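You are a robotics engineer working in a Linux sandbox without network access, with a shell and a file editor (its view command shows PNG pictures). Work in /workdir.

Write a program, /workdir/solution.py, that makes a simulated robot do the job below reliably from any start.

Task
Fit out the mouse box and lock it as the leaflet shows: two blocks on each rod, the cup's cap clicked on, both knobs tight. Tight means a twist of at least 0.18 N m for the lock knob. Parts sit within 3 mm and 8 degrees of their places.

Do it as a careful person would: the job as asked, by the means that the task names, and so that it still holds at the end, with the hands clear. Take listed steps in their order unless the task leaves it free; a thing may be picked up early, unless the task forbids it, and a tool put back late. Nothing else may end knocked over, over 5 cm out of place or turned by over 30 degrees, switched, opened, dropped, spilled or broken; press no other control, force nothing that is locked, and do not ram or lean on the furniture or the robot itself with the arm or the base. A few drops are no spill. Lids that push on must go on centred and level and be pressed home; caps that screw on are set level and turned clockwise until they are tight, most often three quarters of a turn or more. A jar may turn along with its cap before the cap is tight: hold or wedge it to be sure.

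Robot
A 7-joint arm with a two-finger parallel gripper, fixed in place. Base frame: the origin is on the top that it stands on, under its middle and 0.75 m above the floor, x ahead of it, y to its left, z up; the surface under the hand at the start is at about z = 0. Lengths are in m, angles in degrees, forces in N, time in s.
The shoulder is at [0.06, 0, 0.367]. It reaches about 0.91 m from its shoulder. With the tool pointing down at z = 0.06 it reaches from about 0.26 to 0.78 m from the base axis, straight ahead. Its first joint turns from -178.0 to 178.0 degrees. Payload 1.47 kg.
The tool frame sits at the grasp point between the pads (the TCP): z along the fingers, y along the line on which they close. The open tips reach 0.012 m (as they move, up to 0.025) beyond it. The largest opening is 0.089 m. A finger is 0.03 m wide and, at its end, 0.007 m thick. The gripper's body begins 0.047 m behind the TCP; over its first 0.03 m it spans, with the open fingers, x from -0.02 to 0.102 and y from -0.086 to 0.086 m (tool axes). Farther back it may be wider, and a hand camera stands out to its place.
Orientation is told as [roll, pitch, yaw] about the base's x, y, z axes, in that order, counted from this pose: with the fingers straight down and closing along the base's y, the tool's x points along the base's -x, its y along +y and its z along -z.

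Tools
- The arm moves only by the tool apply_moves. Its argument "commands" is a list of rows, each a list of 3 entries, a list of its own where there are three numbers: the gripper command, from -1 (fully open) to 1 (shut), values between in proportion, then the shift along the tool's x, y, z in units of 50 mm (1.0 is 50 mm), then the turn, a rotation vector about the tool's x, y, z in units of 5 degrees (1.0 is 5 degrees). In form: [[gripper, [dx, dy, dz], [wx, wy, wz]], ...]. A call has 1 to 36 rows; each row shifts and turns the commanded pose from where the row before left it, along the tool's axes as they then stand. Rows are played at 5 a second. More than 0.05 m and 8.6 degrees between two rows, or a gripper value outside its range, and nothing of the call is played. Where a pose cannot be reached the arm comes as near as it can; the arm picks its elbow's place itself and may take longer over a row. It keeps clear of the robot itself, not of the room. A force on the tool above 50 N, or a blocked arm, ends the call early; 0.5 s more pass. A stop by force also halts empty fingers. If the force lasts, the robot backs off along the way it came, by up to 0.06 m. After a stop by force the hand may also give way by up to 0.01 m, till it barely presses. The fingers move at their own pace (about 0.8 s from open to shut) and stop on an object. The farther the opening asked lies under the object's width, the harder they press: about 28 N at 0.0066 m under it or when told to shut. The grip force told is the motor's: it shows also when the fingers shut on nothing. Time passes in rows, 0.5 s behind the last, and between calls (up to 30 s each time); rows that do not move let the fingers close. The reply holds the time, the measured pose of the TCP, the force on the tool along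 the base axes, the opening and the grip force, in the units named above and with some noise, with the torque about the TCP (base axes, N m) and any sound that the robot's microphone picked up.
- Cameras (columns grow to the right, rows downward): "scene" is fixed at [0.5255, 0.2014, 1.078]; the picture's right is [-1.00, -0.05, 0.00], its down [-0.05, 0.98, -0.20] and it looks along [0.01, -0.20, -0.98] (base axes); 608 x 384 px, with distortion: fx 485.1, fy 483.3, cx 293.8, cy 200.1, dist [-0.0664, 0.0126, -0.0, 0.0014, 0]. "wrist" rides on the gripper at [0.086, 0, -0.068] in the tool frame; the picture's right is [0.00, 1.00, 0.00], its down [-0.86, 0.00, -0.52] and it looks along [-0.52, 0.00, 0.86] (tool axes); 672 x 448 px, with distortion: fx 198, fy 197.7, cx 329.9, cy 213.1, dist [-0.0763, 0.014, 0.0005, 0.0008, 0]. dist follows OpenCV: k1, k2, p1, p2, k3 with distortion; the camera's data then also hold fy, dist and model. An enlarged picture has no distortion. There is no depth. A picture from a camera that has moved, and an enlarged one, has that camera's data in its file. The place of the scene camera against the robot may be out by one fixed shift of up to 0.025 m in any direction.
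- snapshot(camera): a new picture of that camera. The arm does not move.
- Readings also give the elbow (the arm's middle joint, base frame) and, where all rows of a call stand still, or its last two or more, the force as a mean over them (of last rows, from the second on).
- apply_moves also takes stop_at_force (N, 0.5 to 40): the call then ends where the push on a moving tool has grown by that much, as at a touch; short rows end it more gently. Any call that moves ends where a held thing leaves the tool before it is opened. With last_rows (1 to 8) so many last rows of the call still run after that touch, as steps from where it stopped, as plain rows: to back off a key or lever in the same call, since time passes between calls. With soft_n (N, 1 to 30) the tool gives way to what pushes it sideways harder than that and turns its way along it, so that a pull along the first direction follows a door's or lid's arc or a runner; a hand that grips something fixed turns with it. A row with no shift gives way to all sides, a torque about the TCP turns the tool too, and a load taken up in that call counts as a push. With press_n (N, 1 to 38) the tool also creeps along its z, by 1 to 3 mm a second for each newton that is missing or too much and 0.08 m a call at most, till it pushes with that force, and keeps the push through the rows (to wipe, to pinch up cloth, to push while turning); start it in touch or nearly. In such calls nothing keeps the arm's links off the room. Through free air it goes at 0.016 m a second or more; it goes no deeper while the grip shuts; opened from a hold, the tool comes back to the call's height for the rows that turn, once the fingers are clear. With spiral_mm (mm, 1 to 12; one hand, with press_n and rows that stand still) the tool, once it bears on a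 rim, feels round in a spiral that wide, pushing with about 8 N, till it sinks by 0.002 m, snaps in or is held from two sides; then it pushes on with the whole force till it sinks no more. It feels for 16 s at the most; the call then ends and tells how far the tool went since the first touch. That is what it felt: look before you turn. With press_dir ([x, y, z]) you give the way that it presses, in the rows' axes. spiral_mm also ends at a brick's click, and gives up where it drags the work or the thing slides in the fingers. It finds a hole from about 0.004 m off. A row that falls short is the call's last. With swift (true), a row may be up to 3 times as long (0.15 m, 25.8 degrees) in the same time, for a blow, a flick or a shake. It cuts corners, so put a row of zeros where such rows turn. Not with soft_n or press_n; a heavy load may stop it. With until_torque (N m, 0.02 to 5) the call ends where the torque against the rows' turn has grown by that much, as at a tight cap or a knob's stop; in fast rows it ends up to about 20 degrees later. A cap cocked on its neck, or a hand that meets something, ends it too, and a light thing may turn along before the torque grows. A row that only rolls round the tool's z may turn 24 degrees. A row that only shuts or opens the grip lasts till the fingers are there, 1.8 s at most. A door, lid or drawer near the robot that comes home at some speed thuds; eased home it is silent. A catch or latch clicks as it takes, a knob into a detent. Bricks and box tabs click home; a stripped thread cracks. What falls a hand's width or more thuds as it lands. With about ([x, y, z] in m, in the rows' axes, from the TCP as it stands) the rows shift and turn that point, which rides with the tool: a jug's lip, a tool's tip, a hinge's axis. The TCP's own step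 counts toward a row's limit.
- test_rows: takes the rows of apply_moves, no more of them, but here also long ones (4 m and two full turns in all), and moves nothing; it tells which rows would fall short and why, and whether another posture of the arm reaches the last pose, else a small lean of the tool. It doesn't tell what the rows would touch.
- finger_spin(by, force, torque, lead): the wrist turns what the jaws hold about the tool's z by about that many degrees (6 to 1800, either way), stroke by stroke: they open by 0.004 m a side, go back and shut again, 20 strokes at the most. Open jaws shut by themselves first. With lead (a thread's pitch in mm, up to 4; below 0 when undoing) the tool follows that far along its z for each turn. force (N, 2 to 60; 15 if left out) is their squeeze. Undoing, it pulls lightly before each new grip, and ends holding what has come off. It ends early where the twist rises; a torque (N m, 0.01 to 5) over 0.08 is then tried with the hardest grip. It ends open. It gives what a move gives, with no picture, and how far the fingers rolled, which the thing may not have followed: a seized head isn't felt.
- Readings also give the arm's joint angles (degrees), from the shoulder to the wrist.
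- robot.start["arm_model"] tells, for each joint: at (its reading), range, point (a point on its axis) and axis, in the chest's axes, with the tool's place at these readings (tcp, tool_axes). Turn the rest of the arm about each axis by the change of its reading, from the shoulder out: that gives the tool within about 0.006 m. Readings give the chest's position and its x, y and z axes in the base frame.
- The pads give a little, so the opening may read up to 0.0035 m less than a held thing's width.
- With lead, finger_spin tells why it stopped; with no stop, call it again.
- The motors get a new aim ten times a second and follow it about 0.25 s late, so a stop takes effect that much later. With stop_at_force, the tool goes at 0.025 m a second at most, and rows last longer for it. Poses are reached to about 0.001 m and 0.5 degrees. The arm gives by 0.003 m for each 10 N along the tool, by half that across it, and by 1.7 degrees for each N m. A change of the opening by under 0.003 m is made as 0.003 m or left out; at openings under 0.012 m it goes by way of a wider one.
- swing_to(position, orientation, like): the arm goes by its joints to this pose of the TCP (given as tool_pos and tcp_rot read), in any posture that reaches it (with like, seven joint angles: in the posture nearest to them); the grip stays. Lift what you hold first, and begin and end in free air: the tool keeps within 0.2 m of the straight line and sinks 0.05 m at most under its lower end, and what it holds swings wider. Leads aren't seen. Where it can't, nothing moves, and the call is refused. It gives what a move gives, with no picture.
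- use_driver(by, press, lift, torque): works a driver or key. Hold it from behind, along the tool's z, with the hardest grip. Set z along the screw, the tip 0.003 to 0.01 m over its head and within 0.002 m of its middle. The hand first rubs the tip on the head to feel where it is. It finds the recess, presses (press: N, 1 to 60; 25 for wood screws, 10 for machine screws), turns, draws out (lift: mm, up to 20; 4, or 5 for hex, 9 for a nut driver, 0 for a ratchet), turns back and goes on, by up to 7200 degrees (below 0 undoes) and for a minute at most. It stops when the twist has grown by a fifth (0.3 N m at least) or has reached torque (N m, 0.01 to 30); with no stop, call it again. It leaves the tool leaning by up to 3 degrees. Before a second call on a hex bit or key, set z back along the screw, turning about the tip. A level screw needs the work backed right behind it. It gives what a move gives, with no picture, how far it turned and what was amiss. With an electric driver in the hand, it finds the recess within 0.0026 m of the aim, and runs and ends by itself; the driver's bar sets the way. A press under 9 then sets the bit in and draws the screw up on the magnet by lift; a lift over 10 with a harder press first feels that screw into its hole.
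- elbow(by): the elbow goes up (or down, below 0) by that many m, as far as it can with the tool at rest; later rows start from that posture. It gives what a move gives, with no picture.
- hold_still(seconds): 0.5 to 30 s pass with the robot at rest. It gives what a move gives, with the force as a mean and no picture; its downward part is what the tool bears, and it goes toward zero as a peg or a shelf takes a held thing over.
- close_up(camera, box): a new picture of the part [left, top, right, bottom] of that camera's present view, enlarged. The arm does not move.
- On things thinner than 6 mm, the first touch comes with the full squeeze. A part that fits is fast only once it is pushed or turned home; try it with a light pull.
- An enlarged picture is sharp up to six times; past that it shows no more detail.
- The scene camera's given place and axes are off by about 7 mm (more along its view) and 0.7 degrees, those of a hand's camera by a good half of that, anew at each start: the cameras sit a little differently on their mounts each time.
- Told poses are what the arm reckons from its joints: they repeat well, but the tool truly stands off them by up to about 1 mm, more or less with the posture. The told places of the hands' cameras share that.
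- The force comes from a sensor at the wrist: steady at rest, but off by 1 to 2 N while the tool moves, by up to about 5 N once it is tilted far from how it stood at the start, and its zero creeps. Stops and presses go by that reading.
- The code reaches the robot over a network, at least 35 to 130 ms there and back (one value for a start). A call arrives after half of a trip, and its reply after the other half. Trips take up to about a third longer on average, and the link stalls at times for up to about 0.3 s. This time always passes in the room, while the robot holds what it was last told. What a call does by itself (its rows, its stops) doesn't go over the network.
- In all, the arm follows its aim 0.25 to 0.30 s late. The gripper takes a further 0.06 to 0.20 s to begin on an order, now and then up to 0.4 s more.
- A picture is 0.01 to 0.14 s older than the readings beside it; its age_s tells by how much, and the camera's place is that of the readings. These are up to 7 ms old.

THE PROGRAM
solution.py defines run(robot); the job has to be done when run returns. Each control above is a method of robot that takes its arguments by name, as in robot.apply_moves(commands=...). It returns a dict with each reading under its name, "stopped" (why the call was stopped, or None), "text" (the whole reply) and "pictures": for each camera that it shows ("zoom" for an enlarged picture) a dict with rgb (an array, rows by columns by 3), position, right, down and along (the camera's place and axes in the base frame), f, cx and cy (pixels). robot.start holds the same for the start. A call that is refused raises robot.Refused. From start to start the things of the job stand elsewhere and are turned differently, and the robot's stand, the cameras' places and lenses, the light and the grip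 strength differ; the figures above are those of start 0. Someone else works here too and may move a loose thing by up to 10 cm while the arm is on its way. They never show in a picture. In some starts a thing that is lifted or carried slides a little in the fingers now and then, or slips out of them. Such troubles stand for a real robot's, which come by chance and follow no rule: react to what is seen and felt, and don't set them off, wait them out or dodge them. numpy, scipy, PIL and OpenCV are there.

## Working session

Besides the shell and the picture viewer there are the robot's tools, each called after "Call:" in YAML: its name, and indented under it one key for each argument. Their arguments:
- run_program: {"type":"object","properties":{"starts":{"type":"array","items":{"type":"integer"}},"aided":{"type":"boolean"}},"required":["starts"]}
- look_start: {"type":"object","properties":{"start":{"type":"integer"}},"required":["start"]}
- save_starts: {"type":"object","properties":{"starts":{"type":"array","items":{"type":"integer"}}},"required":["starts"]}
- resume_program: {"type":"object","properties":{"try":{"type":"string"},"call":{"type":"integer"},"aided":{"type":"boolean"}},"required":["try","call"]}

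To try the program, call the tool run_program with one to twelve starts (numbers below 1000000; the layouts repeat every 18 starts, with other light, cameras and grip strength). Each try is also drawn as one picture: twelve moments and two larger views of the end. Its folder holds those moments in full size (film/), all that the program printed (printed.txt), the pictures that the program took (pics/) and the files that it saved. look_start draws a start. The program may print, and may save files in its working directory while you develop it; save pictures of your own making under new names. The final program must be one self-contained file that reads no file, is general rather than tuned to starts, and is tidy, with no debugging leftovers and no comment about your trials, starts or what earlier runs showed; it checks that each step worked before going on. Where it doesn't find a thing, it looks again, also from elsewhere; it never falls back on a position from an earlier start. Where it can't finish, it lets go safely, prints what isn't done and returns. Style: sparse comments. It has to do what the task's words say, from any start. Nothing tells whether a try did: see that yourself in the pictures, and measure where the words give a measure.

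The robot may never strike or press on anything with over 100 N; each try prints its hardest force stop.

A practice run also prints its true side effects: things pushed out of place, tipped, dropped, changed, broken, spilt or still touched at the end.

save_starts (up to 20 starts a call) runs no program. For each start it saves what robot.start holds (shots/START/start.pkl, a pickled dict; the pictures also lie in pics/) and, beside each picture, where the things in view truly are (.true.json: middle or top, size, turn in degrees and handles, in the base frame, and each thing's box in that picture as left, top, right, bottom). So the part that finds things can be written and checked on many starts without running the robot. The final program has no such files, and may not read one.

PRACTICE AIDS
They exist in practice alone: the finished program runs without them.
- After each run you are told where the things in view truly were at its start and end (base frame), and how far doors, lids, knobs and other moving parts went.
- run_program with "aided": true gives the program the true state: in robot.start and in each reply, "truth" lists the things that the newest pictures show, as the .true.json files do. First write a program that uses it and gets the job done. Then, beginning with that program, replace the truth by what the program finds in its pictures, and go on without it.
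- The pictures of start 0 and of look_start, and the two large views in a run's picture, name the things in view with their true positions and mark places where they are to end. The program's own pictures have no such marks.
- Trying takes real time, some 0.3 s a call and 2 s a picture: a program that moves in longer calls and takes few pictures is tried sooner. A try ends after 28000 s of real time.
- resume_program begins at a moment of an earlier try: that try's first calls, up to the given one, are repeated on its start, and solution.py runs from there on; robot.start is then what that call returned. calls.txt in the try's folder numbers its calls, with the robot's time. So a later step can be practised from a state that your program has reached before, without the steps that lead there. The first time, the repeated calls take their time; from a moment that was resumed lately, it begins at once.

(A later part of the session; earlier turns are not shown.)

```bash
cd /workdir; wc -l dev/src/*; grep -n "" runs/050_start97/log.txt | sed -n 150,260p | cut -c1-220
```

```text
   148 dev/src/10_geometry.py
   312 dev/src/20_models.py
   354 dev/src/30_vision.py
   217 dev/src/35_search.py
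   175 dev/src/40_arm.py
   201 dev/src/50_plan.py
   752 dev/src/60_job.py
  2159 total
150: 72   22   inspect ('rod', array([-135.8,  -86.5,   15. ]), 0.045)
151: 74   22    . apply 9  [-136.6  -69.6  133.6] F [0.2, 0.5, 0.5] gap 88.8 J [-41, 14, 10, 135, 7, 36, 52] el 0.64 
152: 75   22    look -> pic 75 f 533
153: 77   22    . apply 11  [-123.5  -64.6  132.4] F [-0.5, 0.0, 0.3] gap 88.8 J [-20, 10, -7, 147, 3, 11, 135] el 0.65 
154: 78   22    look -> pic 78 f 535
155: 80   22    . apply 27  [-152.9  -92.8  133.3] F [0.2, 0.2, 0.2] gap 88.8 J [-50, 15, 19, 134, -17, 38, -32] el 0.64 
156: 81   22    look -> pic 81 f 533
157: 81   23    best -> rod standing n=9604 0.83 [-136.  -87.    8.] t90; -1.26 [-94. -75.  31.] t90; -1.37 [-114.  -73.   52.] t0; -4.86 [-86. -69.  84.] t90
158: 81   25    best -> rod fallen n=78000 0.78 [-136.  -87.    9.] t90; 0.77 [-136.  -87.    8.] t90; -1.25 [-135.  -87.    5.] t77; -1.35 [-135.  -87.    6.] t75; -1.37 [-136.  -87.    7.] t74
159: 81   25   inspect -> 0.83 rod [-135.6  -86.6    8.1] tilt 90.0 err [ 0.6 -1.5 -0. ] tilt 90
160: 81   25   note -> rod [-135.6  -86.6    8.1] tilt 90.0 err [ 0.6 -1.5 -0. ] tilt 90
161: 81   25  hunt -> rod [-135.6  -86.6    8.1] tilt 90.0 err [ 0.6 -1.5 -0. ] tilt 90
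162: 81   28  fetch rod [-240.1  -75.2   28.9] tilt 0.0 err [ 0.1 -1.9 -0.2] tilt 0
163: 82   28   reachable -> cost 0.0 to [ 64.9 -30.1  55. ] w 6 in hand [ 0.   0.  30.7] lean 0 open 18/18
164: 83   29   . apply 4  [-240.2  -74.7  109.3] F [0.1, 0.1, 0.5] gap 39.6 J [-56, 5, 16, 156, -4, 19, -25] el 0.65 
165: 84   29   look -> pic 84 f 845
166: 84   29   refit -> 0.86 rod [-240.1  -75.1   28.9] tilt 0.0 err [ 0.2 -1.8 -0.2] tilt 0
167: 85   29   reachable -> cost 0.0 to [ 64.9 -30.1  55. ] w 6 in hand [ 0.   0.  30.7] lean 0 open 18/18
168: 86   29   . apply 2  [-240.1  -75.1  104.4] F [-0.2, 0.2, 0.4] gap 17.5 J [-54, 6, 14, 156, -5, 18, -14] el 0.65 
169: 87   29   . apply 13 {'stop_at_force': 8} [-240.1  -75.4   59.2] F [-0.2, 0.3, 0.5] gap 17.5 J [-49, 17, 8, 154, -14, 9, -8] el 0.63 
170: 88   29   . apply 1  [-239.9  -74.9   59.2] F [0.0, 1.2, 0.5] gap 6.0 J [-49, 17, 8, 154, -14, 9, -8] el 0.63 ['mean force: [0.0, 0.85, 0.52]']
171: 89   29   look -> pic 89 f 609
172: 89   29   look_in_hand -> True 0.53 hand [-0.2  0.9 30.2] axis [  0.    0.1 -57.3] rod [-240.4  -75.6   29. ] tilt 0.2 err [-0.2 -1.3 -0.1] tilt 0
173: 90   29   . apply 4  [-239.8  -74.6   75.1] F [-0.3, 0.2, 0.0] gap 6.0 J [-51, 13, 10, 155, -11, 12, -10] el 0.64 
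174: 90   29  deliver rod
175: 91   29   . apply 23  [ 65.  -29.5 118.8] F [-0.1, 0.1, 0.2] gap 6.0 J [-34, 41, 21, 97, -19, 45, -14] el 0.55 
176: 92   29   look -> pic 92 f 481
177: 92   29   look_in_hand -> True 1.00 hand [-0.5  0.8 29.9] axis [  0.1   0.1 -57.3] rod [ 64.8 -30.3  88.9] tilt 0.3 err [ 0.1 -1.6 -0.2] tilt 0
178: 92   29   track_box -> [ 0.1  0.5 -0.3] -0.08 q 0.88
179: 92   29   mouth -> [0. 0. 0.]
180: 92   29   set_down [ 65.3 -28.6  84.7]
181: 93   29    . apply 1  [ 65.4 -28.8 112.7] F [0.1, 0.1, 0.1] gap 6.0 J [-34, 42, 20, 96, -20, 45, -14] el 0.55 
182: 94   29    . apply 1  [ 65.4 -28.8 112.8] F [0.1, 0.2, 0.2] gap 6.0 J [-34, 42, 20, 97, -20, 44, -14] el 0.55 
183: 95   29    . apply 1  [ 65.5 -28.6 112.8] F [-0.1, 0.2, 0.2] gap 6.0 J [-34, 42, 21, 97, -19, 44, -14] el 0.55 
184: 96   29    . apply 13 {'stop_at_force': 5} [ 65.5 -28.5  85.1] F [-0.1, 0.2, 1.1] gap 6.0 J [-32, 45, 19, 96, -21, 42, -13] el 0.54 ["stopped in row 13: the force on the tool changed by as much as was asked; the com
185: 96   29   set_down -> True off [0.2 0.1 0.4]
186: 97   29   . apply 1  [ 64.5 -28.7  85.2] F [0.0, 0.3, 0.3] gap 17.9 J [-32, 45, 19, 96, -21, 42, -13] el 0.54 ['mean force: [0.03, 0.28, 0.46]']
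187: 98   29   . apply 4  [ 64.6 -27.9 139.5] F [-0.2, 0.3, 0.0] gap 17.9 J [-34, 39, 21, 97, -18, 47, -14] el 0.56 
188: 98   29   confirm rod [ 65.1 -29.6  55.2] tilt 0.4 err [  0.4  -0.9 -33.9] tilt 0
189: 99   29    . apply 1  [ 64.7 -28.1 140.4] F [0.0, 0.2, 0.1] gap 88.4 J [-34, 39, 21, 97, -18, 47, -14] el 0.56 ['mean force: [-0.05, 0.25, 0.17]']
190:100   29    look -> pic 100 f 637
191:100   29    track_box -> [ 0.1  0.2 -0.4] -0.02 q 0.78
192:100   29    refit -> 0.65 rod [ 66.2 -29.3  54.6] tilt 0.3 err [ 1.5 -1.6 -0.5] tilt 0
193:102   29    . apply 4  [ 29.2 -21.1 159.8] F [-0.1, 0.3, 0.2] gap 88.4 J [-32, 30, 17, 107, -12, 45, 7] el 0.60 
194:103   29    look -> pic 103 f 596
195:103   29    track_box -> [-0.  -0.2 -0.1] 0.19 q 0.83
196:103   29    refit -> 0.73 rod [ 64.8 -30.1  54.9] tilt 0.1 err [ 0.1 -2.4 -0.2] tilt 0
197:103   32  fetch rod [-135.6  -86.6    8.1] tilt 90.0 err [ 0.6 -1.5 -0. ] tilt 90
198:104   34   reachable -> cost 17.0 to [-135.  180.    8.] w 48 in hand [ 8.  0. 21.] lean 0 open 54/60
199:105   34   . apply 14  [-137.8  -95.    78.9] F [-0.5, -0.3, 0.3] gap 53.6 J [-62, 26, 27, 134, -28, 25, -83] el 0.61 
200:106   35   look -> pic 106 f 780
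201:106   35   refit -> 0.95 rod [-135.5  -86.7    8.1] tilt 90.0 err [ 0.7 -1.6  0. ] tilt 90
202:107   37   reachable -> cost 16.9 to [-135.  180.    8.] w 6 in hand [24.   0.  22.7] lean 0 open 18/18
203:108   37   . apply 12  [-158.7  -79.5   76. ] F [-0.1, 0.5, 0.5] gap 17.5 J [-42, 21, 9, 141, -10, 19, -5] el 0.62 
204:109   37   . apply 1  [-158.7  -77.8   75.8] F [-0.1, 0.2, 0.3] gap 17.5 J [-43, 21, 9, 141, -10, 18, -6] el 0.62 
205:110   37   . apply 1  [-157.9  -79.1   76. ] F [-0.1, 0.1, 0.2] gap 17.5 J [-43, 21, 9, 141, -10, 18, -6] el 0.62 
206:111   37   . apply 1  [-157.7  -79.2   76. ] F [-0.3, 0.3, 0.1] gap 17.5 J [-42, 21, 9, 141, -10, 19, -5] el 0.62 
207:112   37   . apply 13 {'stop_at_force': 8} [-158.5  -79.7   30.7] F [-0.6, 0.4, 1.2] gap 17.5 J [-41, 30, 6, 139, -16, 12, -1] el 0.60 
208:113   37   . apply 1  [-158.2  -79.3   30.3] F [0.2, 1.5, 2.3] gap 6.0 J [-41, 30, 6, 139, -16, 12, -1] el 0.60 ['mean force: [-0.38, 1.22, 2.42]']
209:114   37   look -> pic 114 f 521
210:114   37   look_in_hand -> True 0.95 hand [23.8  1.2 22. ] axis [57.3  0.3  0.2] rod [-136.1  -88.1    8.2] tilt 89.7 err [ 0.1 -2.   0.1] tilt 90
211:115   37   . apply 4  [-159.   -79.1   45.8] F [0.0, 0.3, 0.0] gap 6.0 J [-42, 26, 8, 140, -14, 14, -2] el 0.61 
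212:115   37  deliver rod
213:116   37   . apply 22  [-140.1  156.3   51.7] F [-0.1, 0.2, 0.5] gap 6.0 J [-26, 24, 22, 147, -39, 13, -49] el 0.62 
214:117   37   look -> pic 117 f 411
215:117   38   look_in_hand -> True 0.77 hand [22.1  0.2 22.9] axis [57.3  0.5  0.3] rod [-136.2  178.2   29. ] tilt 89.9 err [ 0.5 -1.7 -1.1] tilt 90
216:117   38   mouth -> [0. 0. 0.]
217:117   38   set_down [-138.5  158.1   30.8]
218:118   38    . apply 1  [-138.1  158.1   47.3] F [-0.5, 0.3, 0.5] gap 6.0 J [-25, 25, 21, 146, -40, 14, -48] el 0.61 
219:119   38    . apply 1  [-138.3  158.    47.2] F [-0.2, 0.4, 0.3] gap 6.0 J [-26, 25, 22, 146, -38, 14, -50] el 0.61 
220:120   38    . apply 1  [-139.4  158.3   45.8] F [-0.3, 0.2, 0.4] gap 6.0 J [-25, 25, 21, 146, -40, 13, -48] el 0.61 
221:121   38    . apply 9 {'stop_at_force': 5} [-137.6  157.5   30.5] F [-0.2, -0.4, 0.9] gap 6.0 J [-22, 28, 17, 144, -42, 11, -46] el 0.60 ["stopped in row 9: the force on the tool changed by as much as was asked; the 
222:121   38   set_down -> True off [ 0.9 -0.6 -0.3]
223:122   38   . apply 1  [-138.5  158.    30.8] F [-1.3, 0.8, 1.9] gap 17.5 J [-22, 28, 17, 145, -42, 11, -46] el 0.60 ['mean force: [-1.07, 0.33, 1.67]']
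224:123   38   . apply 4  [-138.7  158.2   84.8] F [-0.2, 0.1, 0.3] gap 17.9 J [-35, 17, 33, 149, -28, 19, -57] el 0.63 
225:123   38  PRINT the rod was set down to be gripped anew
226:123   38  hunt ('rod', array([-134.1,  179.5,    7.8]))
227:125   38   . apply 7  [-178.3  133.6  220.4] F [0.0, 0.5, 0.3] gap 88.8 J [-38, -28, 34, 161, 45, 41, -85] el 0.65 
228:126   38   look -> pic 126 f 371
229:126   38   best -> rod standing n=23887 0.60 [-135.  181.    8.] t90; 0.58 [-135.  181.    8.] t90; -4.52 [-111.   45.   84.] t90; -7.25 [-111.   49.   84.] t90
230:126   39   best -> rod fallen n=66000 0.32 [-21. 203.  26.] t23; 0.25 [-21. 204.  25.] t23; -0.26 [-132.  190.   24.] t20; -0.86 [-134.  185.   21.] t44; -1.68 [-134.  183.   14.] t45
231:126   39   inspect ('rod', array([-129.8,  197.3,   15. ]), 0.045)
232:128   39    . apply 14  [-143.4  208.9  132.8] F [0.2, 0.2, 0.6] gap 88.8 J [-52, 13, 58, 145, -9, 33, 60] el 0.65 
233:129   39    look -> pic 129 f 531
234:131   39    . apply 24  [-116.4  162.7  128.8] F [-0.3, 0.1, 0.5] gap 88.8 J [-82, 40, 76, 145, -63, 36, -90] el 0.58 
235:132   39    . elbow 0 {'by': 0.06805591829794544} [-116.6  162.5  128.6] F [-0.2, 0.3, 0.6] gap 88.8 J [-59, 13, 57, 150, -16, 18, -123] el 0.65 
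236:133   39    look -> pic 133 f 533
237:135   39    . apply 9  [-133.1  179.6  133.4] F [-0.2, 0.2, 0.5] gap 88.8 J [-32, 9, 40, 145, -25, 33, -46] el 0.65 
238:136   39    look -> pic 136 f 535
239:136   40    best -> rod standing n=4510 0.60 [-134.  180.    8.] t90; 0.60 [-134.  180.    8.] t90
240:136   41    best -> rod fallen n=72000 0.58 [-134.  180.   11.] t89; 0.57 [-134.  181.   11.] t89; -1.01 [-133.  182.    8.] t77; -1.01 [-133.  180.    5.] t78; -1.99 [-134.  182.    5.] t71
241:136   41   inspect -> 0.60 rod [-134.   179.8    8. ] tilt 90.0 err [-1.3 -1.1 -0.1] tilt 90
242:136   41   inspect ('rod', array([-134. ,  179.8,    8. ]), 0.025)
243:138   41    . apply 6  [-124.1  165.4  126.3] F [-0.3, 0.3, 0.4] gap 88.8 J [-38, 10, 41, 148, -34, 25, -86] el 0.65 
244:139   42    look -> pic 139 f 768
245:141   42    . apply 17  [-151.8  178.2  126. ] F [0.1, 0.3, 0.4] gap 88.8 J [-26, 9, 31, 145, -6, 35, 11] el 0.65 
246:142   42    look -> pic 142 f 761
247:144   42    . apply 18  [-125.8  195.8  126.3] F [0.3, 0.2, 0.4] gap 88.8 J [-13, 7, 20, 151, 12, 18, 116] el 0.65 
248:145   42    look -> pic 145 f 768
249:145   42    best -> rod standing n=3220 0.81 [-133.  180.    8.] t90; 0.81 [-133.  180.    8.] t90
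250:145   44    best -> rod fallen n=72000 0.83 [-133.  180.    7.] t88; 0.13 [-134.  181.    5.] t83; -0.45 [-133.  179.    5.] t81; -1.03 [-134.  181.   13.] t69; -1.40 [-133.  182.    6.] t75
251:145   44   inspect -> 0.83 rod [-132.6  180.1    7.9] tilt 90.0 err [ 0.1 -0.9 -0.2] tilt 90
252:145   44   note -> rod [-132.6  180.1    7.9] tilt 90.0 err [ 0.1 -0.9 -0.2] tilt 90
253:145   44  hunt -> rod [-132.6  180.1    7.9] tilt 90.0 err [ 0.1 -0.9 -0.2] tilt 90
254:145   46  fetch rod [-132.6  180.1    7.9] tilt 90.0 err [ 0.1 -0.9 -0.2] tilt 90
255:146   48   reachable -> cost 9.6 to [-65.  -30.4  54.9] w 6 in hand [-4.   0.  36.5] lean 40 open 18/18
256:147   48   . apply 29  [-128.3  206.5   77.9] F [-0.8, 0.1, 0.4] gap 17.9 J [-2, 35, 30, 124, -54, 68, -14] el 0.58 
257:148   48   . apply 1  [-129.5  206.1   78.9] F [-0.8, 0.2, 0.4] gap 17.9 J [-3, 35, 30, 124, -54, 67, -14] el 0.58 
258:149   48   . apply 1  [-128.6  206.3   77.8] F [-1.1, 0.0, 0.4] gap 17.9 J [-2, 35, 30, 124, -54, 67, -14] el 0.58 
259:150   48   . apply 1  [-128.5  206.1   77.9] F [-0.8, 0.0, 0.5] gap 17.9 J [-2, 35, 30, 124, -54, 68, -14] el 0.58 
260:151   48   . apply 12 {'stop_at_force': 8} [-128.5  206.1   34. ] F [-1.6, -0.6, 3.3] gap 17.9 J [-1, 42, 28, 121, -58, 66, -10] el 0.55 
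```

```bash
cd /workdir; grep -n "" runs/050_start97/log.txt | sed -n 260,345p | cut -c1-330
```

```text
260:151   48   . apply 12 {'stop_at_force': 8} [-128.5  206.1   34. ] F [-1.6, -0.6, 3.3] gap 17.9 J [-1, 42, 28, 121, -58, 66, -10] el 0.55 
261:152   48   . apply 1  [-128.5  206.1   34.1] F [-0.4, 0.0, 1.0] gap 6.0 J [-1, 42, 28, 121, -58, 66, -10] el 0.55 ['mean force: [-0.76, 0.01, 1.02]']
262:153   48   look -> pic 153 f 649
263:153   48   look_in_hand -> True 0.86 hand [-3.8  0.6 36.7] axis [-43.9   1.   36.8] rod [-131.9  179.9    8.4] tilt 89.9 err [ 1.8 -1.   0.3] tilt 90
264:154   48   . apply 4  [-128.4  205.7   50. ] F [-0.8, 0.1, 0.3] gap 6.0 J [-2, 40, 29, 122, -57, 66, -12] el 0.56 
265:154   48  deliver rod
266:154   48   INJECT rod 0.12
267:155   48   . apply 26  [-105.3  163.8   65.5] F [-2.6, 3.4, 1.8] gap 0.0 J [1, 36, 21, 123, -57, 64, 25] el 0.57 ['mean force: [-2.72, 3.34, 1.78]']
268:155   48  PRINT the rod slipped out
269:155   48  hunt ('rod', array([-105.3,  163.8,   65.5]))
270:157   48   . apply 12  [-167.7  178.8  219.5] F [-0.6, 0.3, 0.4] gap 88.8 J [-1, -24, 12, 165, -5, 24, 30] el 0.66 
271:158   48   look -> pic 158 f 370
272:158   48   best -> rod standing n=26047 0.34 [-123.  143.   29.] t0; 0.32 [-115.  162.    8.] t90; 0.28 [-3. 72. 31.] t90; -4.81 [-109.   46.  105.] t0
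273:158   49   best -> rod fallen n=66000 0.56 [-18. 202.  27.] t18; 0.22 [-2. 78. 42.] t28; 0.14 [ 24. 203.  25.] t26; -0.16 [-110.  170.   25.] t21; -0.46 [-2. 79. 46.] t27
274:158   49   inspect ('rod', array([-18.2, 202.1,  15. ]), 0.045)
275:160   49    . apply 7  [-27.5 217.8 133.5] F [-0.1, 0.2, 0.5] gap 88.8 J [-6, 23, 13, 122, 4, 39, 64] el 0.62 
276:161   49    look -> pic 161 f 529
277:163   49    . apply 29  [-16.2 178.4 131.7] F [-0.4, 0.3, 0.5] gap 88.8 J [-37, 25, 39, 132, -43, 22, -98] el 0.62 
278:164   49    look -> pic 164 f 528
279:166   49    . apply 11  [-26.9 185.9 134. ] F [-0.3, 0.5, 0.4] gap 88.8 J [-18, 26, 27, 120, -26, 45, -33] el 0.61 
280:167   49    look -> pic 167 f 530
281:167   50    best -> rod standing n=10288 0.33 [  9. 205.   8.] t90; 0.18 [ -4. 204.   8.] t90; 0.09 [-36. 209.   8.] t90; 0.05 [ 21. 205.   8.] t90
282:167   52    best -> rod fallen n=72000 -0.57 [-12. 212.   5.] t72; -1.85 [-51. 153.  13.] t60; -1.97 [-52. 152.  12.] t61; -2.00 [ 18. 212.   5.] t71; -2.36 [-47. 150.   8.] t58
283:167   52   inspect -> 0.33 rod [  8.7 205.3   7.9] tilt 90.0 err [124.3  44.4  -0.2] tilt 90
284:167   52   inspect ('rod', array([-106.9,  176.9,   15. ]), 0.045)
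285:169   53    . apply 17  [-116.4  191.7  133.5] F [0.3, 0.2, 0.6] gap 88.8 J [-11, 10, 16, 142, 9, 32, 58] el 0.65 
286:170   53    look -> pic 170 f 533
287:172   53    . apply 24  [-121.7  122.2  119.7] F [-0.4, 0.3, 0.5] gap 88.8 J [-63, 13, 58, 156, 24, 6, -137] el 0.65 
288:173   53    look -> pic 173 f 533
289:175   53    . apply 7  [-114.3  159.8  133.6] F [-0.4, 0.2, 0.5] gap 88.8 J [-17, 11, 22, 140, -18, 36, -39] el 0.65 
290:176   53    look -> pic 176 f 533
291:176   54    best -> rod standing n=8092 0.51 [-116.  161.    8.] t90; 0.41 [-69. 155.   8.] t90
292:176   56    best -> rod fallen n=72000 0.56 [-116.  161.   11.] t87; 0.54 [-115.  160.    7.] t90; -1.28 [-114.  159.    6.] t75; -1.35 [-115.  159.    6.] t76; -1.97 [-114.  161.    5.] t72
293:176   56   inspect -> 0.56 rod [-116.1  160.7    8. ] tilt 90.0 err [-0.5 -0.2 -0.1] tilt 90
294:176   56   inspect ('rod', array([-116.1,  160.7,    8. ]), 0.025)
295:178   56    . apply 9  [-106.8  146.8  125.8] F [-0.7, 0.5, 0.6] gap 88.8 J [-24, 10, 25, 146, -29, 24, -93] el 0.65 
296:179   56    look -> pic 179 f 769
297:181   56    . apply 17  [-133.9  159.9  126.4] F [0.0, 0.1, 0.5] gap 88.8 J [-13, 10, 16, 142, -4, 36, 6] el 0.65 
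298:182   56    look -> pic 182 f 767
299:184   56    . apply 17  [-108.4  176.   126.2] F [-0.7, 0.2, 0.8] gap 88.8 J [-1, 9, 6, 147, 17, 20, 109] el 0.65 
300:185   56    look -> pic 185 f 772
301:185   57    best -> rod standing n=4300 0.55 [-115.  160.    8.] t90; 0.11 [-117.  153.   29.] t0
302:185   59    best -> rod fallen n=72000 0.56 [-115.  160.    7.] t90; 0.56 [-115.  160.    7.] t90; -1.39 [-116.  161.    3.] t79; -1.42 [-116.  161.    3.] t78
303:185   59   inspect -> 0.56 rod [-115.4  160.2    8. ] tilt 90.0 err [ 0.2 -0.8 -0.1] tilt 90
304:185   59   note -> rod [-116.1  160.7    8. ] tilt 90.0 err [-0.5 -0.2 -0.1] tilt 90
305:185   59  hunt -> rod [-116.1  160.7    8. ] tilt 90.0 err [-0.5 -0.2 -0.1] tilt 90
306:185   61  fetch rod [-116.1  160.7    8. ] tilt 90.0 err [-0.5 -0.2 -0.1] tilt 90
307:186   63   reachable -> cost 8.9 to [-65.  -30.4  54.9] w 6 in hand [-2.   0.  34.5] lean 40 open 18/18
308:187   63   . apply 26  [-105.   181.6   78.1] F [-0.5, 0.0, 0.8] gap 17.5 J [1, 38, 20, 113, -40, 70, -14] el 0.57 
309:188   63   . apply 1  [-105.2  181.5   78.3] F [-0.5, 0.0, 0.8] gap 17.5 J [1, 38, 20, 113, -40, 70, -14] el 0.57 
310:189   63   . apply 1  [-104.   181.6   78.5] F [-0.6, 0.3, 0.7] gap 17.5 J [2, 39, 20, 113, -40, 71, -14] el 0.57 
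311:190   63   . apply 1  [-105.4  181.6   77.8] F [-0.4, 0.2, 0.7] gap 17.5 J [1, 38, 20, 113, -40, 70, -14] el 0.57 
312:191   63   . apply 12 {'stop_at_force': 8} [-105.2  182.1   34.1] F [-1.6, 0.3, 3.0] gap 17.5 J [3, 45, 18, 111, -42, 67, -11] el 0.54 
313:192   63   . apply 1  [-104.7  182.1   33.8] F [-0.1, 0.3, 4.0] gap 6.0 J [3, 45, 18, 111, -42, 67, -11] el 0.54 ['mean force: [-0.35, 0.19, 3.49]']
314:193   63   look -> pic 193 f 639
315:193   63   look_in_hand -> True 0.94 hand [-2.3  1.  35. ] axis [ 43.7  -1.1 -37. ] rod [-115.2  160.1    8.6] tilt 89.8 err [ 1.4 -0.8  0.5] tilt 90
316:194   63   . apply 4  [-105.1  182.    49.1] F [-0.4, 0.2, 0.4] gap 6.0 J [2, 42, 18, 112, -41, 68, -12] el 0.55 
317:194   63  deliver rod
318:195   63   . apply 23  [-83.4 140.   86.9] F [-0.4, 0.3, 1.2] gap 6.0 J [8, 34, 8, 117, -42, 63, 32] el 0.58 ['stops so far: 1, the hardest at 50 N', 'stopped in row 9: the force on the tool passed its limit at 50 N (the readings are from after the stop); the commanded pose is now the measured one']
319:195   63  PRINT the arm was stopped: stopped in row 9: the force on the tool passed its limit at 50 N (the readings are from after the stop); the commanded pose is now the measured one
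320:195   63  put_down 
321:195   63   deliver rod
322:196   63    . apply 19  [-229.9  -51.6   91. ] F [-0.6, 0.1, 0.5] gap 6.0 J [10, 22, -19, 146, -63, 48, 162] el 0.62 ['stops so far: 1, the hardest at 50 N']
323:197   63    look -> pic 197 f 501
324:197   64    look_in_hand -> True 0.51 hand [-11.2   0.2  43. ] axis [ 43.7  -1.9 -37. ] rod [-238.8  -75.8   54.8] tilt 0.9 err [ -3.6  -9.5 -14.3] tilt 31
325:197   64    mouth -> [ 0. -0. -0.]
326:197   64    set_down [-231.7  -51.    65.2]
327:198   64     . apply 1  [-231.8  -50.2   96.7] F [-0.6, -0.1, 0.4] gap 6.0 J [11, 20, -19, 147, -64, 48, 163] el 0.62 ['stops so far: 1, the hardest at 50 N']
328:199   64     . apply 1  [-231.6  -51.8   96.3] F [-0.6, 0.1, 0.6] gap 6.0 J [11, 21, -19, 147, -64, 48, 163] el 0.62 ['stops so far: 1, the hardest at 50 N']
329:200   64     . apply 1  [-232.2  -50.6   96.4] F [-0.4, 0.2, 0.4] gap 6.0 J [11, 20, -19, 147, -64, 48, 163] el 0.62 ['stops so far: 1, the hardest at 50 N']
330:201   64     . apply 14 {'stop_at_force': 5} [-231.4  -51.4   59.9] F [-0.5, 0.0, 0.7] gap 6.0 J [11, 29, -19, 144, -66, 44, 168] el 0.60 ['stops so far: 1, the hardest at 50 N']
331:201   64    set_down -> True off [ 0.3 -0.4 -5.3]
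332:202   64    . apply 1  [-231.5  -51.4   59.9] F [-0.6, 0.1, 0.6] gap 17.9 J [11, 29, -19, 144, -66, 44, 168] el 0.60 ['mean force: [-0.57, 0.13, 0.71]', 'stops so far: 1, the hardest at 50 N']
333:203   64    . apply 4  [-232.6  -51.4  115.2] F [-0.7, 0.3, 0.6] gap 17.9 J [12, 16, -20, 149, -63, 50, 161] el 0.63 ['stops so far: 1, the hardest at 50 N']
334:203   64    confirm rod [-239.7  -75.9   23.8] tilt 0.4 err [ -4.5  -9.6 -45.3] tilt 31
335:204   64     look -> pic 204 f 678
336:204   64     refit -> 0.30 rod [-240.3  -76.4   28.9] tilt 0.1 err [ 5.9 10.9 20.8] tilt 90
337:206   64     . apply 13  [-271.9  -57.4  133.2] F [-0.2, 0.4, 0.5] gap 88.8 J [0, -8, -43, 163, -14, 24, 0] el 0.66 ['stops so far: 1, the hardest at 50 N']
338:207   64     look -> pic 207 f 594
339:207   64     refit -> 0.01 rod [-241.1  -71.    28.9] tilt 0.1 err [ 5.1 16.3 20.8] tilt 90
340:209   64     . apply 14  [-248.5 -110.9  134.4] F [0.2, 0.6, 0.5] gap 88.8 J [6, 4, -49, 152, 7, 26, -124] el 0.66 ['stops so far: 1, the hardest at 50 N']
341:210   64     look -> pic 210 f 598
342:210   64     refit -> 0.37 rod [-240.7  -75.4   29. ] tilt 0.3 err [ 5.5 11.9 20.9] tilt 90
343:210   64  PRINT the rod is not where it was put
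344:210   64  hunt ('rod', array([-240.7,  -75.4,   29. ]))
345:212   65   . apply 7  [-296.4 -108.1  234.7] F [-0.5, -0.1, 0.5] gap 88.8 J [-14, -31, -46, 156, -8, 45, -80] el 0.64 ['stops so far: 1, the hardest at 50 N']
```

```bash
cd /workdir; cat dev/src/40_arm.py dev/src/50_plan.py
```

```text
# ---------------------------------------------------------------- the arm

class Arm:
    """The robot's controls in the bench frame. Every move starts from the measured pose."""

    def __init__(self, robot):
        self.robot, self.reading = robot, robot.start
        self.base, self.mount = np.eye(4), np.eye(4)
        self.opening, self.clicked = FULL_GAP, False
        self.lens = robot.start['pictures']['wrist']
        self.camera = inverse(self.tool) @ View(self.lens, self.base).pose
        model = robot.start['arm_model']
        _, shoulder, _, elbow, _, wrist, _ = np.array(model['point'])
        z, hand = np.array(model['axis'][6]), model['tcp'] - wrist
        self.shoulder = shoulder + robot.start['chest position']
        self.upper_arm, self.forearm = np.linalg.norm([elbow - shoulder, wrist - elbow], axis=1)
        self.hand_length, self.hand_offset = abs(hand @ z), np.linalg.norm(across(hand, z))

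    @property
    def tool(self):
        R = Rotation.from_euler('xyz', self.reading['tcp_rot'], degrees=True).as_matrix() @ TOOL_DOWN
        return self.base @ rigid(R, self.reading['tool_pos'])

    @property
    def gap(self):
        return self.reading['finger_gap']

    @property
    def flipped(self):
        """Whether the wrist has turned over, which takes the arm out of the postures that are planned with."""
        return abs(self.reading['joint angles'][4]) > 95

    def posture(self, at, z):
        """With the elbow up: the tool's x with the last joint at zero, the wrist's reach, twist and bend, and the elbow."""
        shoulder, flange = apply(self.base, self.shoulder), at - self.hand_length * z
        side = unit(np.cross(UP, flange - shoulder))
        hinge = side
        for _ in range(3):
            wrist = flange - self.hand_offset * unit(np.cross(z, hinge))
            reach, direction = np.linalg.norm(wrist - shoulder, axis=-1, keepdims=True), unit(wrist - shoulder)
            along = (self.upper_arm ** 2 - self.forearm ** 2 + reach ** 2) / (2 * reach)
            rise = np.sqrt((self.upper_arm ** 2 - along ** 2).clip(0))
            elbow = shoulder + along * direction + rise * unit(np.cross(direction, side))
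            hinge = np.cross(unit(wrist - elbow), z)
            hinge = unit(hinge * np.sign(dot(hinge, side) + 0.1)[..., None] + 0.15 * side)
        bend = 90 - angle(np.cross(side, wrist - elbow), z)
        return unit(np.cross(z, hinge)), reach[..., 0], angle(hinge, side), bend, elbow

    def rolled(self, at, z, roll):
        """The tool's orientation for a direction of the fingers and an angle of the last joint."""
        outward, roll = self.posture(at, z)[0], np.radians(roll)
        x = outward * np.cos(roll) + np.cross(z, outward) * np.sin(roll)
        return np.stack([x, np.cross(z, x), z], -1)

    def roll(self, at, R):
        outward = self.posture(at, R[..., 2])[0]
        return np.degrees(np.arctan2(-dot(outward, R[..., 1]), dot(outward, R[..., 0])))

    def strain(self, at, R):
        """How awkward poses are for the arm; infinite where they are out of its range."""
        roll, (_, reach, twist, bend, _) = self.roll(at, R), self.posture(at, R[..., 2])
        slack = self.upper_arm + self.forearm - reach
        cost = ((0.21 - reach).clip(0) / 0.04) ** 2 + ((0.06 - slack).clip(0) / 0.025) ** 2
        cost += ((twist - np.clip((reach - 0.18) * 250, 0, 45)).clip(0) / 25) ** 2 + ((22 - bend).clip(0) / 12) ** 2
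        cost += ((abs(roll) - 120).clip(0) / 25) ** 2 + (roll / 400) ** 2 + abs(roll - self.reading['joint angles'][6]) / 1500
        return np.where((reach > 0.14) & (slack > 0.008) & (abs(roll) < 160), cost, np.inf)

    def route(self, start, goal, relief, points, clearance, floor, step):
        """Poses from start to goal that keep some points of the tool above the relief and the last joint in range."""
        pivot = apply(self.base, self.shoulder) * [1, 1, 0]
        ends = np.array([start, goal])
        at, z = ends[:, :3, 3] - pivot, ends[:, :3, 2]
        rolls = self.roll(ends[:, :3, 3], ends[:, :3, :3])
        if np.allclose(start, self.tool):
            rolls[0] += 360 * round((self.reading['joint angles'][6] - rolls[0]) / 360)
        bearings = np.unwrap(np.arctan2(at[:, 1], at[:, 0]))
        count = int(max(apart(*at) / 0.008, abs(rolls[1] - rolls[0]) / 4, angle(*z) / 3)) + 2
        t = np.linspace(0, 1, count)[:, None]

        def between(a, b):
            return a + (b - a) * t

        bearing = between(*bearings)
        at = pivot + np.c_[between(*apart(at, 0)) * np.c_[np.cos(bearing), np.sin(bearing)], between(*at[:, 2])]
        R = self.rolled(at, unit(between(*z)), between(*rolls))
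        swept = points @ R.transpose(0, 2, 1) + at[:, None]
        heights = at[:, 2] + np.maximum(relief.shortfall(swept, 10) + clearance, floor - swept[..., 2].min(1)).clip(0)
        heights = np.minimum(np.maximum.accumulate(heights), np.maximum.accumulate(heights[::-1])[::-1])
        at[:, 2] = (heights - 0.012 * abs(np.arange(count) - np.arange(count)[:, None])).max(1)
        corners = [start, *map(rigid, R, at), goal]
        fine = [pose for a, b in zip(corners, corners[1:]) for pose in line(a, b, step / 4, 2)]
        poses = [start]
        for pose, following in zip(fine, fine[1:]):
            jump = inverse(poses[-1]) @ following
            corner = np.linalg.norm(np.cross(pose[:3, 3] - poses[-1][:3, 3], unit(following[:3, 3] - poses[-1][:3, 3]))) > 0.002
            if corner or np.linalg.norm(jump[:3, 3]) > step or np.linalg.norm(turn_vector(jump[:3, :3])) > 8:
                poses.append(pose)
        return poses[1:] + [goal]

    def rows(self, poses, start):
        command = float(np.clip(1 - 2 * self.opening / FULL_GAP, -1, 1))
        steps = [inverse(a) @ b for a, b in zip([start, *poses], poses)]
        return [[command, (step[:3, 3] / 0.05).tolist(), (turn_vector(step[:3, :3]) / 5).tolist()] for step in steps]

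    def reaches(self, poses):
        poses = [poses[i] for i in np.unique(np.linspace(0, len(poses) - 1, 36).astype(int))]
        try:
            return 'would fall short' not in self.robot.test_rows(commands=self.rows(poses, self.tool))
        except self.robot.Refused:
            return False

    def follow(self, poses, **options):
        """Plays the poses; returns why the arm stopped, if it did."""
        rows = self.rows(poses, self.tool)
        for i in range(0, len(rows), 36):
            self.reading = self.robot.apply_moves(commands=rows[i:i + 36], **options)
            self.clicked |= any(sound in self.reading['text'] for sound in ('heard: snap', 'heard: click'))
            if self.reading['stopped']:
                return self.reading['stopped']
        return None

    def shift(self, by, step=0.02, **options):
        return self.follow(line(self.tool, moved(self.tool, by), step), **options)

    def settle(self, goal, step=0.02):
        """Goes straight to a pose nearby and trims the error that is left."""
        for _ in range(3):
            stopped = self.follow(line(self.tool, goal, step))
            error = inverse(goal) @ self.tool
            if stopped or (np.linalg.norm(error[:3, 3]) < 0.35 * MM and np.linalg.norm(turn_vector(error[:3, :3])) < 0.25):
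                return stopped
        return None

    def bear_down(self, poses, force, **options):
        """Plays the poses while pushing straight down."""
        return self.follow(poses, press_n=force, press_dir=(-self.tool[2, :3]).tolist(), **options)

    def grip(self, opening):
        self.opening = opening
        self.follow([self.tool])

    def raise_elbow(self):
        tool = self.tool
        sag = self.posture(tool[:3, 3], tool[:3, 2])[-1][2] - apply(self.base, self.reading['elbow'])[2]
        if sag > 0.03:
            self.reading = self.robot.elbow(by=float(sag))

    def unwind(self):
        """Lifts the hand and brings the arm into a plain posture, with the fingers down."""
        self.shift(max(0.0, 0.25 - self.tool[2, 3]) * UP, 0.03)
        at = np.array(self.reading['tool_pos']) * [1, 1, 0]
        bearing = float(np.degrees(np.arctan2(at[1], at[0])))
        try:
            self.reading = self.robot.swing_to(position=(unit(at) * 0.45 + 0.32 * UP).tolist(), orientation=[0, 0, bearing + 180],
                                               like=[bearing, 0, 0, 115, 0, 65, 0])
        except self.robot.Refused:
            self.raise_elbow()

    def look(self, point=None, half=None, held=None):
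        """A view from the hand: all of it, or enlarged to reach so far from a point."""
        height, width = self.lens['rgb'].shape[:2]
        box = np.array([0, 0, width, height])
        if point is not None:
            v = apply(inverse(self.tool @ self.camera @ self.mount), point)
            depth = max(v[2], 0.03)
            slope = (v[:2] / depth).clip(-1.6, 1.6)
            bend = np.polyval([self.lens['dist'][1], self.lens['dist'][0], 1], slope @ slope)
            reach = half * self.lens['f'] / depth * np.sqrt(1 + slope @ slope)
            size = np.clip(reach, height / 12, height / 2) * np.array([width / height, 1])
            centre = np.clip(slope * bend * self.lens['f'] + [self.lens['cx'], self.lens['cy']], size, box[2:] - size)
            box = np.r_[centre - size, centre + size]
        picture = self.robot.close_up(camera='wrist', box=[int(round(edge)) for edge in box])['pictures']['zoom']
        return View(picture, self.base, self.mount, self.tool, self.gap, held)


# ---------------------------------------------------------------- choosing a grip

@dataclass(eq=False)
class Grip:
    """hand is the tool's pose in the part's frame; way numbers its orientation."""
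    hand: np.ndarray
    width: float
    cost: float
    way: int


@dataclass
class Stand:
    """The hand at a part: what it costs, the tool's pose and the fingers' opening."""
    cost: float
    tool: np.ndarray = None
    opening: float = None


def pad_inset(x, back):
    """How far inside a pad's edge a point lies, by its distance from the middle and behind the tip."""
    side, tip = 0.015 - abs(x), np.minimum(back, 0.036 - back)
    corner = 0.004 - np.hypot((0.004 - side).clip(0), (0.004 - back).clip(0))
    return np.where((side < 0.004) & (back < 0.004), corner, np.minimum(side, tip))


@functools.cache
def grips_of(kind):
    """All fair grips on a kind of part, and their orientations."""
    grips, ways = [], []
    for pinch in kind.pinches:
        half, low, high = pinch.patch
        large = min(2 * half, high - low) > 0.015
        patch = grid(span(-half, half, (3 if half > 0.01 else 1) * MM), [0], span(low, high, (3 if large else 1) * MM))
        tip = tip_reach(pinch.width)
        for pitch in pinch.pitches:
            R = turn(pitch * EY) @ TOOL_DOWN
            x, _, z = (patch @ R).T
            first, step = np.ceil((x.max() + 0.012) / 0.002), 4 if half > 0.02 else 1
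            offsets = grid(0.002 * step * np.arange(-(first // step), first // step + 1) + round(x.mean(), 3),
                           z.min() + np.arange(2, min(np.ptp(z) / MM + 12, 36), 2 if large else 1) * MM)
            sideways, back = x - offsets[:, :1], offsets[:, 1:] - z
            inset = pad_inset(sideways, back)
            on = inset > 0.3 * MM
            length = np.hypot(*(np.where(on, v, -1).max(1) - np.where(on, v, 1).min(1) for v in (sideways, back)))
            middle = (sideways * on).sum(1) / np.maximum(on.sum(1), 1)
            costs = (0.4 * abs(back.max(1) - pinch.bite) / pinch.bite + 3 * (1 - length / 0.007).clip(0)
                     + 3 * (1 - inset.max(1) / 0.005).clip(0) + 30 * abs(middle) + 30 * abs(offsets[:, 0]))
            places = np.c_[offsets[:, 0], np.zeros(len(offsets)), offsets[:, 1] - tip] @ R.T
            lowest = places[:, 2] + tip * R[2, 2] - 0.015 * abs(R[2, 0])
            fair = (on.sum(1) > 2) & (inset.max(1) > 1.2 * MM) & (lowest > pinch.lowest)
            grips += [Grip(rigid(pinch.frame) @ rigid(R, at), pinch.width, cost, len(ways))
                      for at, cost in zip(places[fair], costs[fair])]
            ways.append(pinch.frame @ R)
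    return grips, np.array(ways)


@functools.cache
def swept_points(width, opening):
    """The open hand with the closed fingertips: a few points at the tips, and all."""
    closed = hand_points(width)
    tips = closed[closed[:, 2] > tip_reach(width) - 0.005]
    return tips[::3], np.vstack([tips, hand_points(opening)])


def way_out(tool):
    """The steepest direction in which a part passes between the open fingers."""
    return unit(across(UP, tool[..., :3, 1]))


def crowding(tools, points, relief):
    """How tight it is for the hand at each pose; infinite where it does not fit."""
    swept = carried(points, tools)
    if abs(tools[:, 2, 1]).max() > 0.1:
        swept = np.hstack([swept, swept[:, ::3] + 0.02 * way_out(tools)[:, None]])
    room = -relief.shortfall(swept, 1)
    cost = np.where(room > 0.3 * MM, 0.6 * (1 - room / (2.5 * MM)).clip(0), np.inf)
    fits = np.isfinite(cost)
    for margin, penalty in ((2, 1.0), (4, 0.6), (7, 0.2)):
        cost[fits] += penalty * (relief.shortfall(swept[fits], margin) > -0.3 * MM)
    return cost


class Approach:
    """The hand's ways of standing at one pose of a part."""

    def __init__(self, arm, kind, pose, relief, ways, headings=(0,)):
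        turns = (turn(np.outer(headings, UP))[:, None] @ pose[:3, :3] @ kind.symmetries).reshape(-1, 3, 3)
        self.poses, self.relief = np.array([rigid(R, pose[:3, 3]) for R in turns]), relief
        R = turns @ ways[:, None]
        lean, skew = angle(R[..., 2], -UP), abs(90 - angle(R[..., 1], UP))
        costs = (lean / 32) ** 2 + (skew / 15) ** 2 + arm.strain(pose[:3, 3] - 0.025 * R[..., 2], R)
        self.costs = np.where((lean < 68) & (skew < 50), costs, np.inf)
        self.least = self.costs.min(1)
        self.eye, self.known = arm.camera[:, 3], {}

    def stand(self, grip):
        if grip not in self.known:
            self.known[grip] = self.find_stand(grip)
        return self.known[grip]

    def find_stand(self, grip):
        costs, best = self.costs[grip.way], Stand(np.inf)
        order = np.argsort(costs)[:min(48, np.isfinite(costs).sum())]
        tools, costs = self.poses[order] @ grip.hand, costs[order]
        for slack, penalty in ((0.012, 0), (0.0055, 1)):
            opening = float(np.clip(grip.width + slack, 0.0125, FULL_GAP))
            tips, points = swept_points(grip.width, opening)
            left = np.flatnonzero(costs + penalty < best.cost)
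            for some in (tips, points[::9]):
                left = left[np.isfinite(crowding(tools[left], some, self.relief))] if len(left) else left
            for group in np.array_split(left, len(left) // 6 + 1):
                if len(group) and costs[group[0]] + penalty < best.cost:
                    total = costs[group] + penalty + crowding(tools[group], points, self.relief)
                    total += 0.5 * self.relief.hides(self.poses[order[group], :3, 3], tools[group, :3] @ self.eye)
                    if total.min() < best.cost:
                        best = Stand(total.min(), tools[group[total.argmin()]], opening)
        return best

    def rule_out(self, tool, ways):
        """Drops the orientations near one that the arm cannot take."""
        R = self.poses[:, :3, :3] @ ways[:, None]
        self.costs[(R * tool[:3, :3]).sum((-1, -2)) > 1 + 2 * np.cos(np.radians(16))] = np.inf
        self.least, self.known = self.costs.min(1), {}


def best_grip(grips, start, goal, limit):
    """The cheapest grip under a limit that suits both ends of a carry: its cost, and the grip or None."""
    bounds = np.array([grip.cost + start.least[grip.way] + goal.least[grip.way] for grip in grips])
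    best = None
    for i in np.argsort(bounds):
        if bounds[i] > limit - 0.05:
            break
        cost = grips[i].cost + start.stand(grips[i]).cost
        if cost + goal.least[grips[i].way] < limit and cost + goal.stand(grips[i]).cost < limit:
            limit, best = cost + goal.stand(grips[i]).cost, grips[i]
    return limit, best


def fingertip_poses(arm, part, relief):
    """The best poses of the closed hand on top of a part, and their costs."""
    turns = Rotation.from_euler('yxz', grid([-20, 0, 20], [-20, 0, 20], range(0, 360, 15)), degrees=True).as_matrix() @ TOOL_DOWN
    offsets = disc(0, 0, 0, 0.0188, 0.0063)
    tools = np.array([rigid(R, part.at + offset - tip_reach(0) * R[:, 2]) for R in turns for offset in offsets])
    alone = Relief.level(-1).plus([part.cloud])
    tools[:, 2, 3] += alone.shortfall(carried(hand_points(0)[:150], tools))
    return handiest(arm, tools, np.tile(apart(offsets, 0), len(turns)) / 0.008, relief)


def pushing_poses(arm, part, relief, heading):
    """The best poses of the closed hand on the ground behind a part, square to a heading, and their costs."""
    tips, (way, side, _) = hand_points(0)[:150], turn(heading * UP).T
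    turns = Rotation.from_euler('yxz', grid([-20, 0, 20], [-15, 0, 15], heading + np.arange(0, 360, 90)), degrees=True)
    offsets = np.outer([-0.008, -0.004, 0, 0.004, 0.008], side)
    tools = np.array([rigid(R, part.at + offset - tip_reach(0) * R[:, 2])
                      for R in turns.as_matrix() @ TOOL_DOWN for offset in offsets])
    tools[:, 2, 3] += part.hull[:, 2].min() + 0.0015 - carried(tips, tools)[..., 2].min(1)
    alone = Relief.level(-1).plus([part.cloud])
    for _ in range(45):
        tools[alone.shortfall(carried(tips, tools), 2) > 0, :3, 3] -= MM * way
    return handiest(arm, tools, np.tile(apart(offsets, 0), len(turns)) / 0.004 - 12, relief)


def handiest(arm, tools, costs, relief):
    costs = costs + angle(tools[:, :3, 2], -UP) / 15 + arm.strain(tools[:, :3, 3], tools[:, :3, :3])
    costs += crowding(tools, hand_points(0)[::3], relief)
    order = np.argsort(costs)[:min(100, np.isfinite(costs).sum())]
    return tools[order], costs[order]


def plan_drags(arm, part, relief):
    """Ways to slide a part to where it can be gripped, the best first: the tool's pose on it, and the change."""
    kind, (grips, ways), on_top = part.kind, grips_of(part.kind), fingertip_poses(arm, part, relief)
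    unhindered = Approach(arm, kind, part.pose, Relief.level(part.hull[:, 2].min()), ways)
    grips = [best_grip([grip for grip in grips if grip.width == width], unhindered, unhindered, 20)[1]
             for width in {pinch.width for pinch in kind.pinches}]
    grips, cloud, drags = [grip for grip in grips if grip], part.cloud[::len(part.cloud) // 600], []

    def jammed(points):
        return (relief.under(points) > points[:, 2] + 0.002).mean()

    spins = (0, 1.5, -1.5, 5, -5, 12, -12) if kind in (ROD, BAFFLE) else (0,)
    moves = [(*on_top, heading, spin) for heading in range(0, 360, 20) for spin in spins]
    if kind is ROD:  # a fingertip on top of it often slips
        moves += [(*pushing_poses(arm, part, relief, heading), heading, 0) for heading in range(0, 360, 10)]
    for tools, costs, heading, spin in moves:
        total = costs
        for count in range(16 if len(tools) else 0):
            change = moved(part.pose, count * 0.004 * turn(heading * UP) @ EX, turn(count * spin * UP)) @ inverse(part.pose)
            points, left = apply(change, cloud), np.isfinite(total)
            total = total.copy()
            total[left] = np.maximum(total[left], costs[left] + crowding(change @ tools[left], hand_points(0)[::3], relief))
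            if jammed(points) > jammed(cloud) + 0.005 or np.isinf(total).all() or abs(count * spin) > 75:
                break
            if count % 3 == 0 < count:
                there = Approach(arm, kind, change @ part.pose, relief, ways)
                clutter = sum(relief.under(points, margin).mean() for margin in (6, 15, 28))
                cost = best_grip(grips, there, there, 16)[0] + 150 * clutter + 0.5 * total.min() + 0.1 * count * (1 + abs(spin))
                drags.append((cost, tools[total.argmin()], change))
    return [drag[1:] for drag in sorted(drags, key=lambda drag: drag[0])]
```

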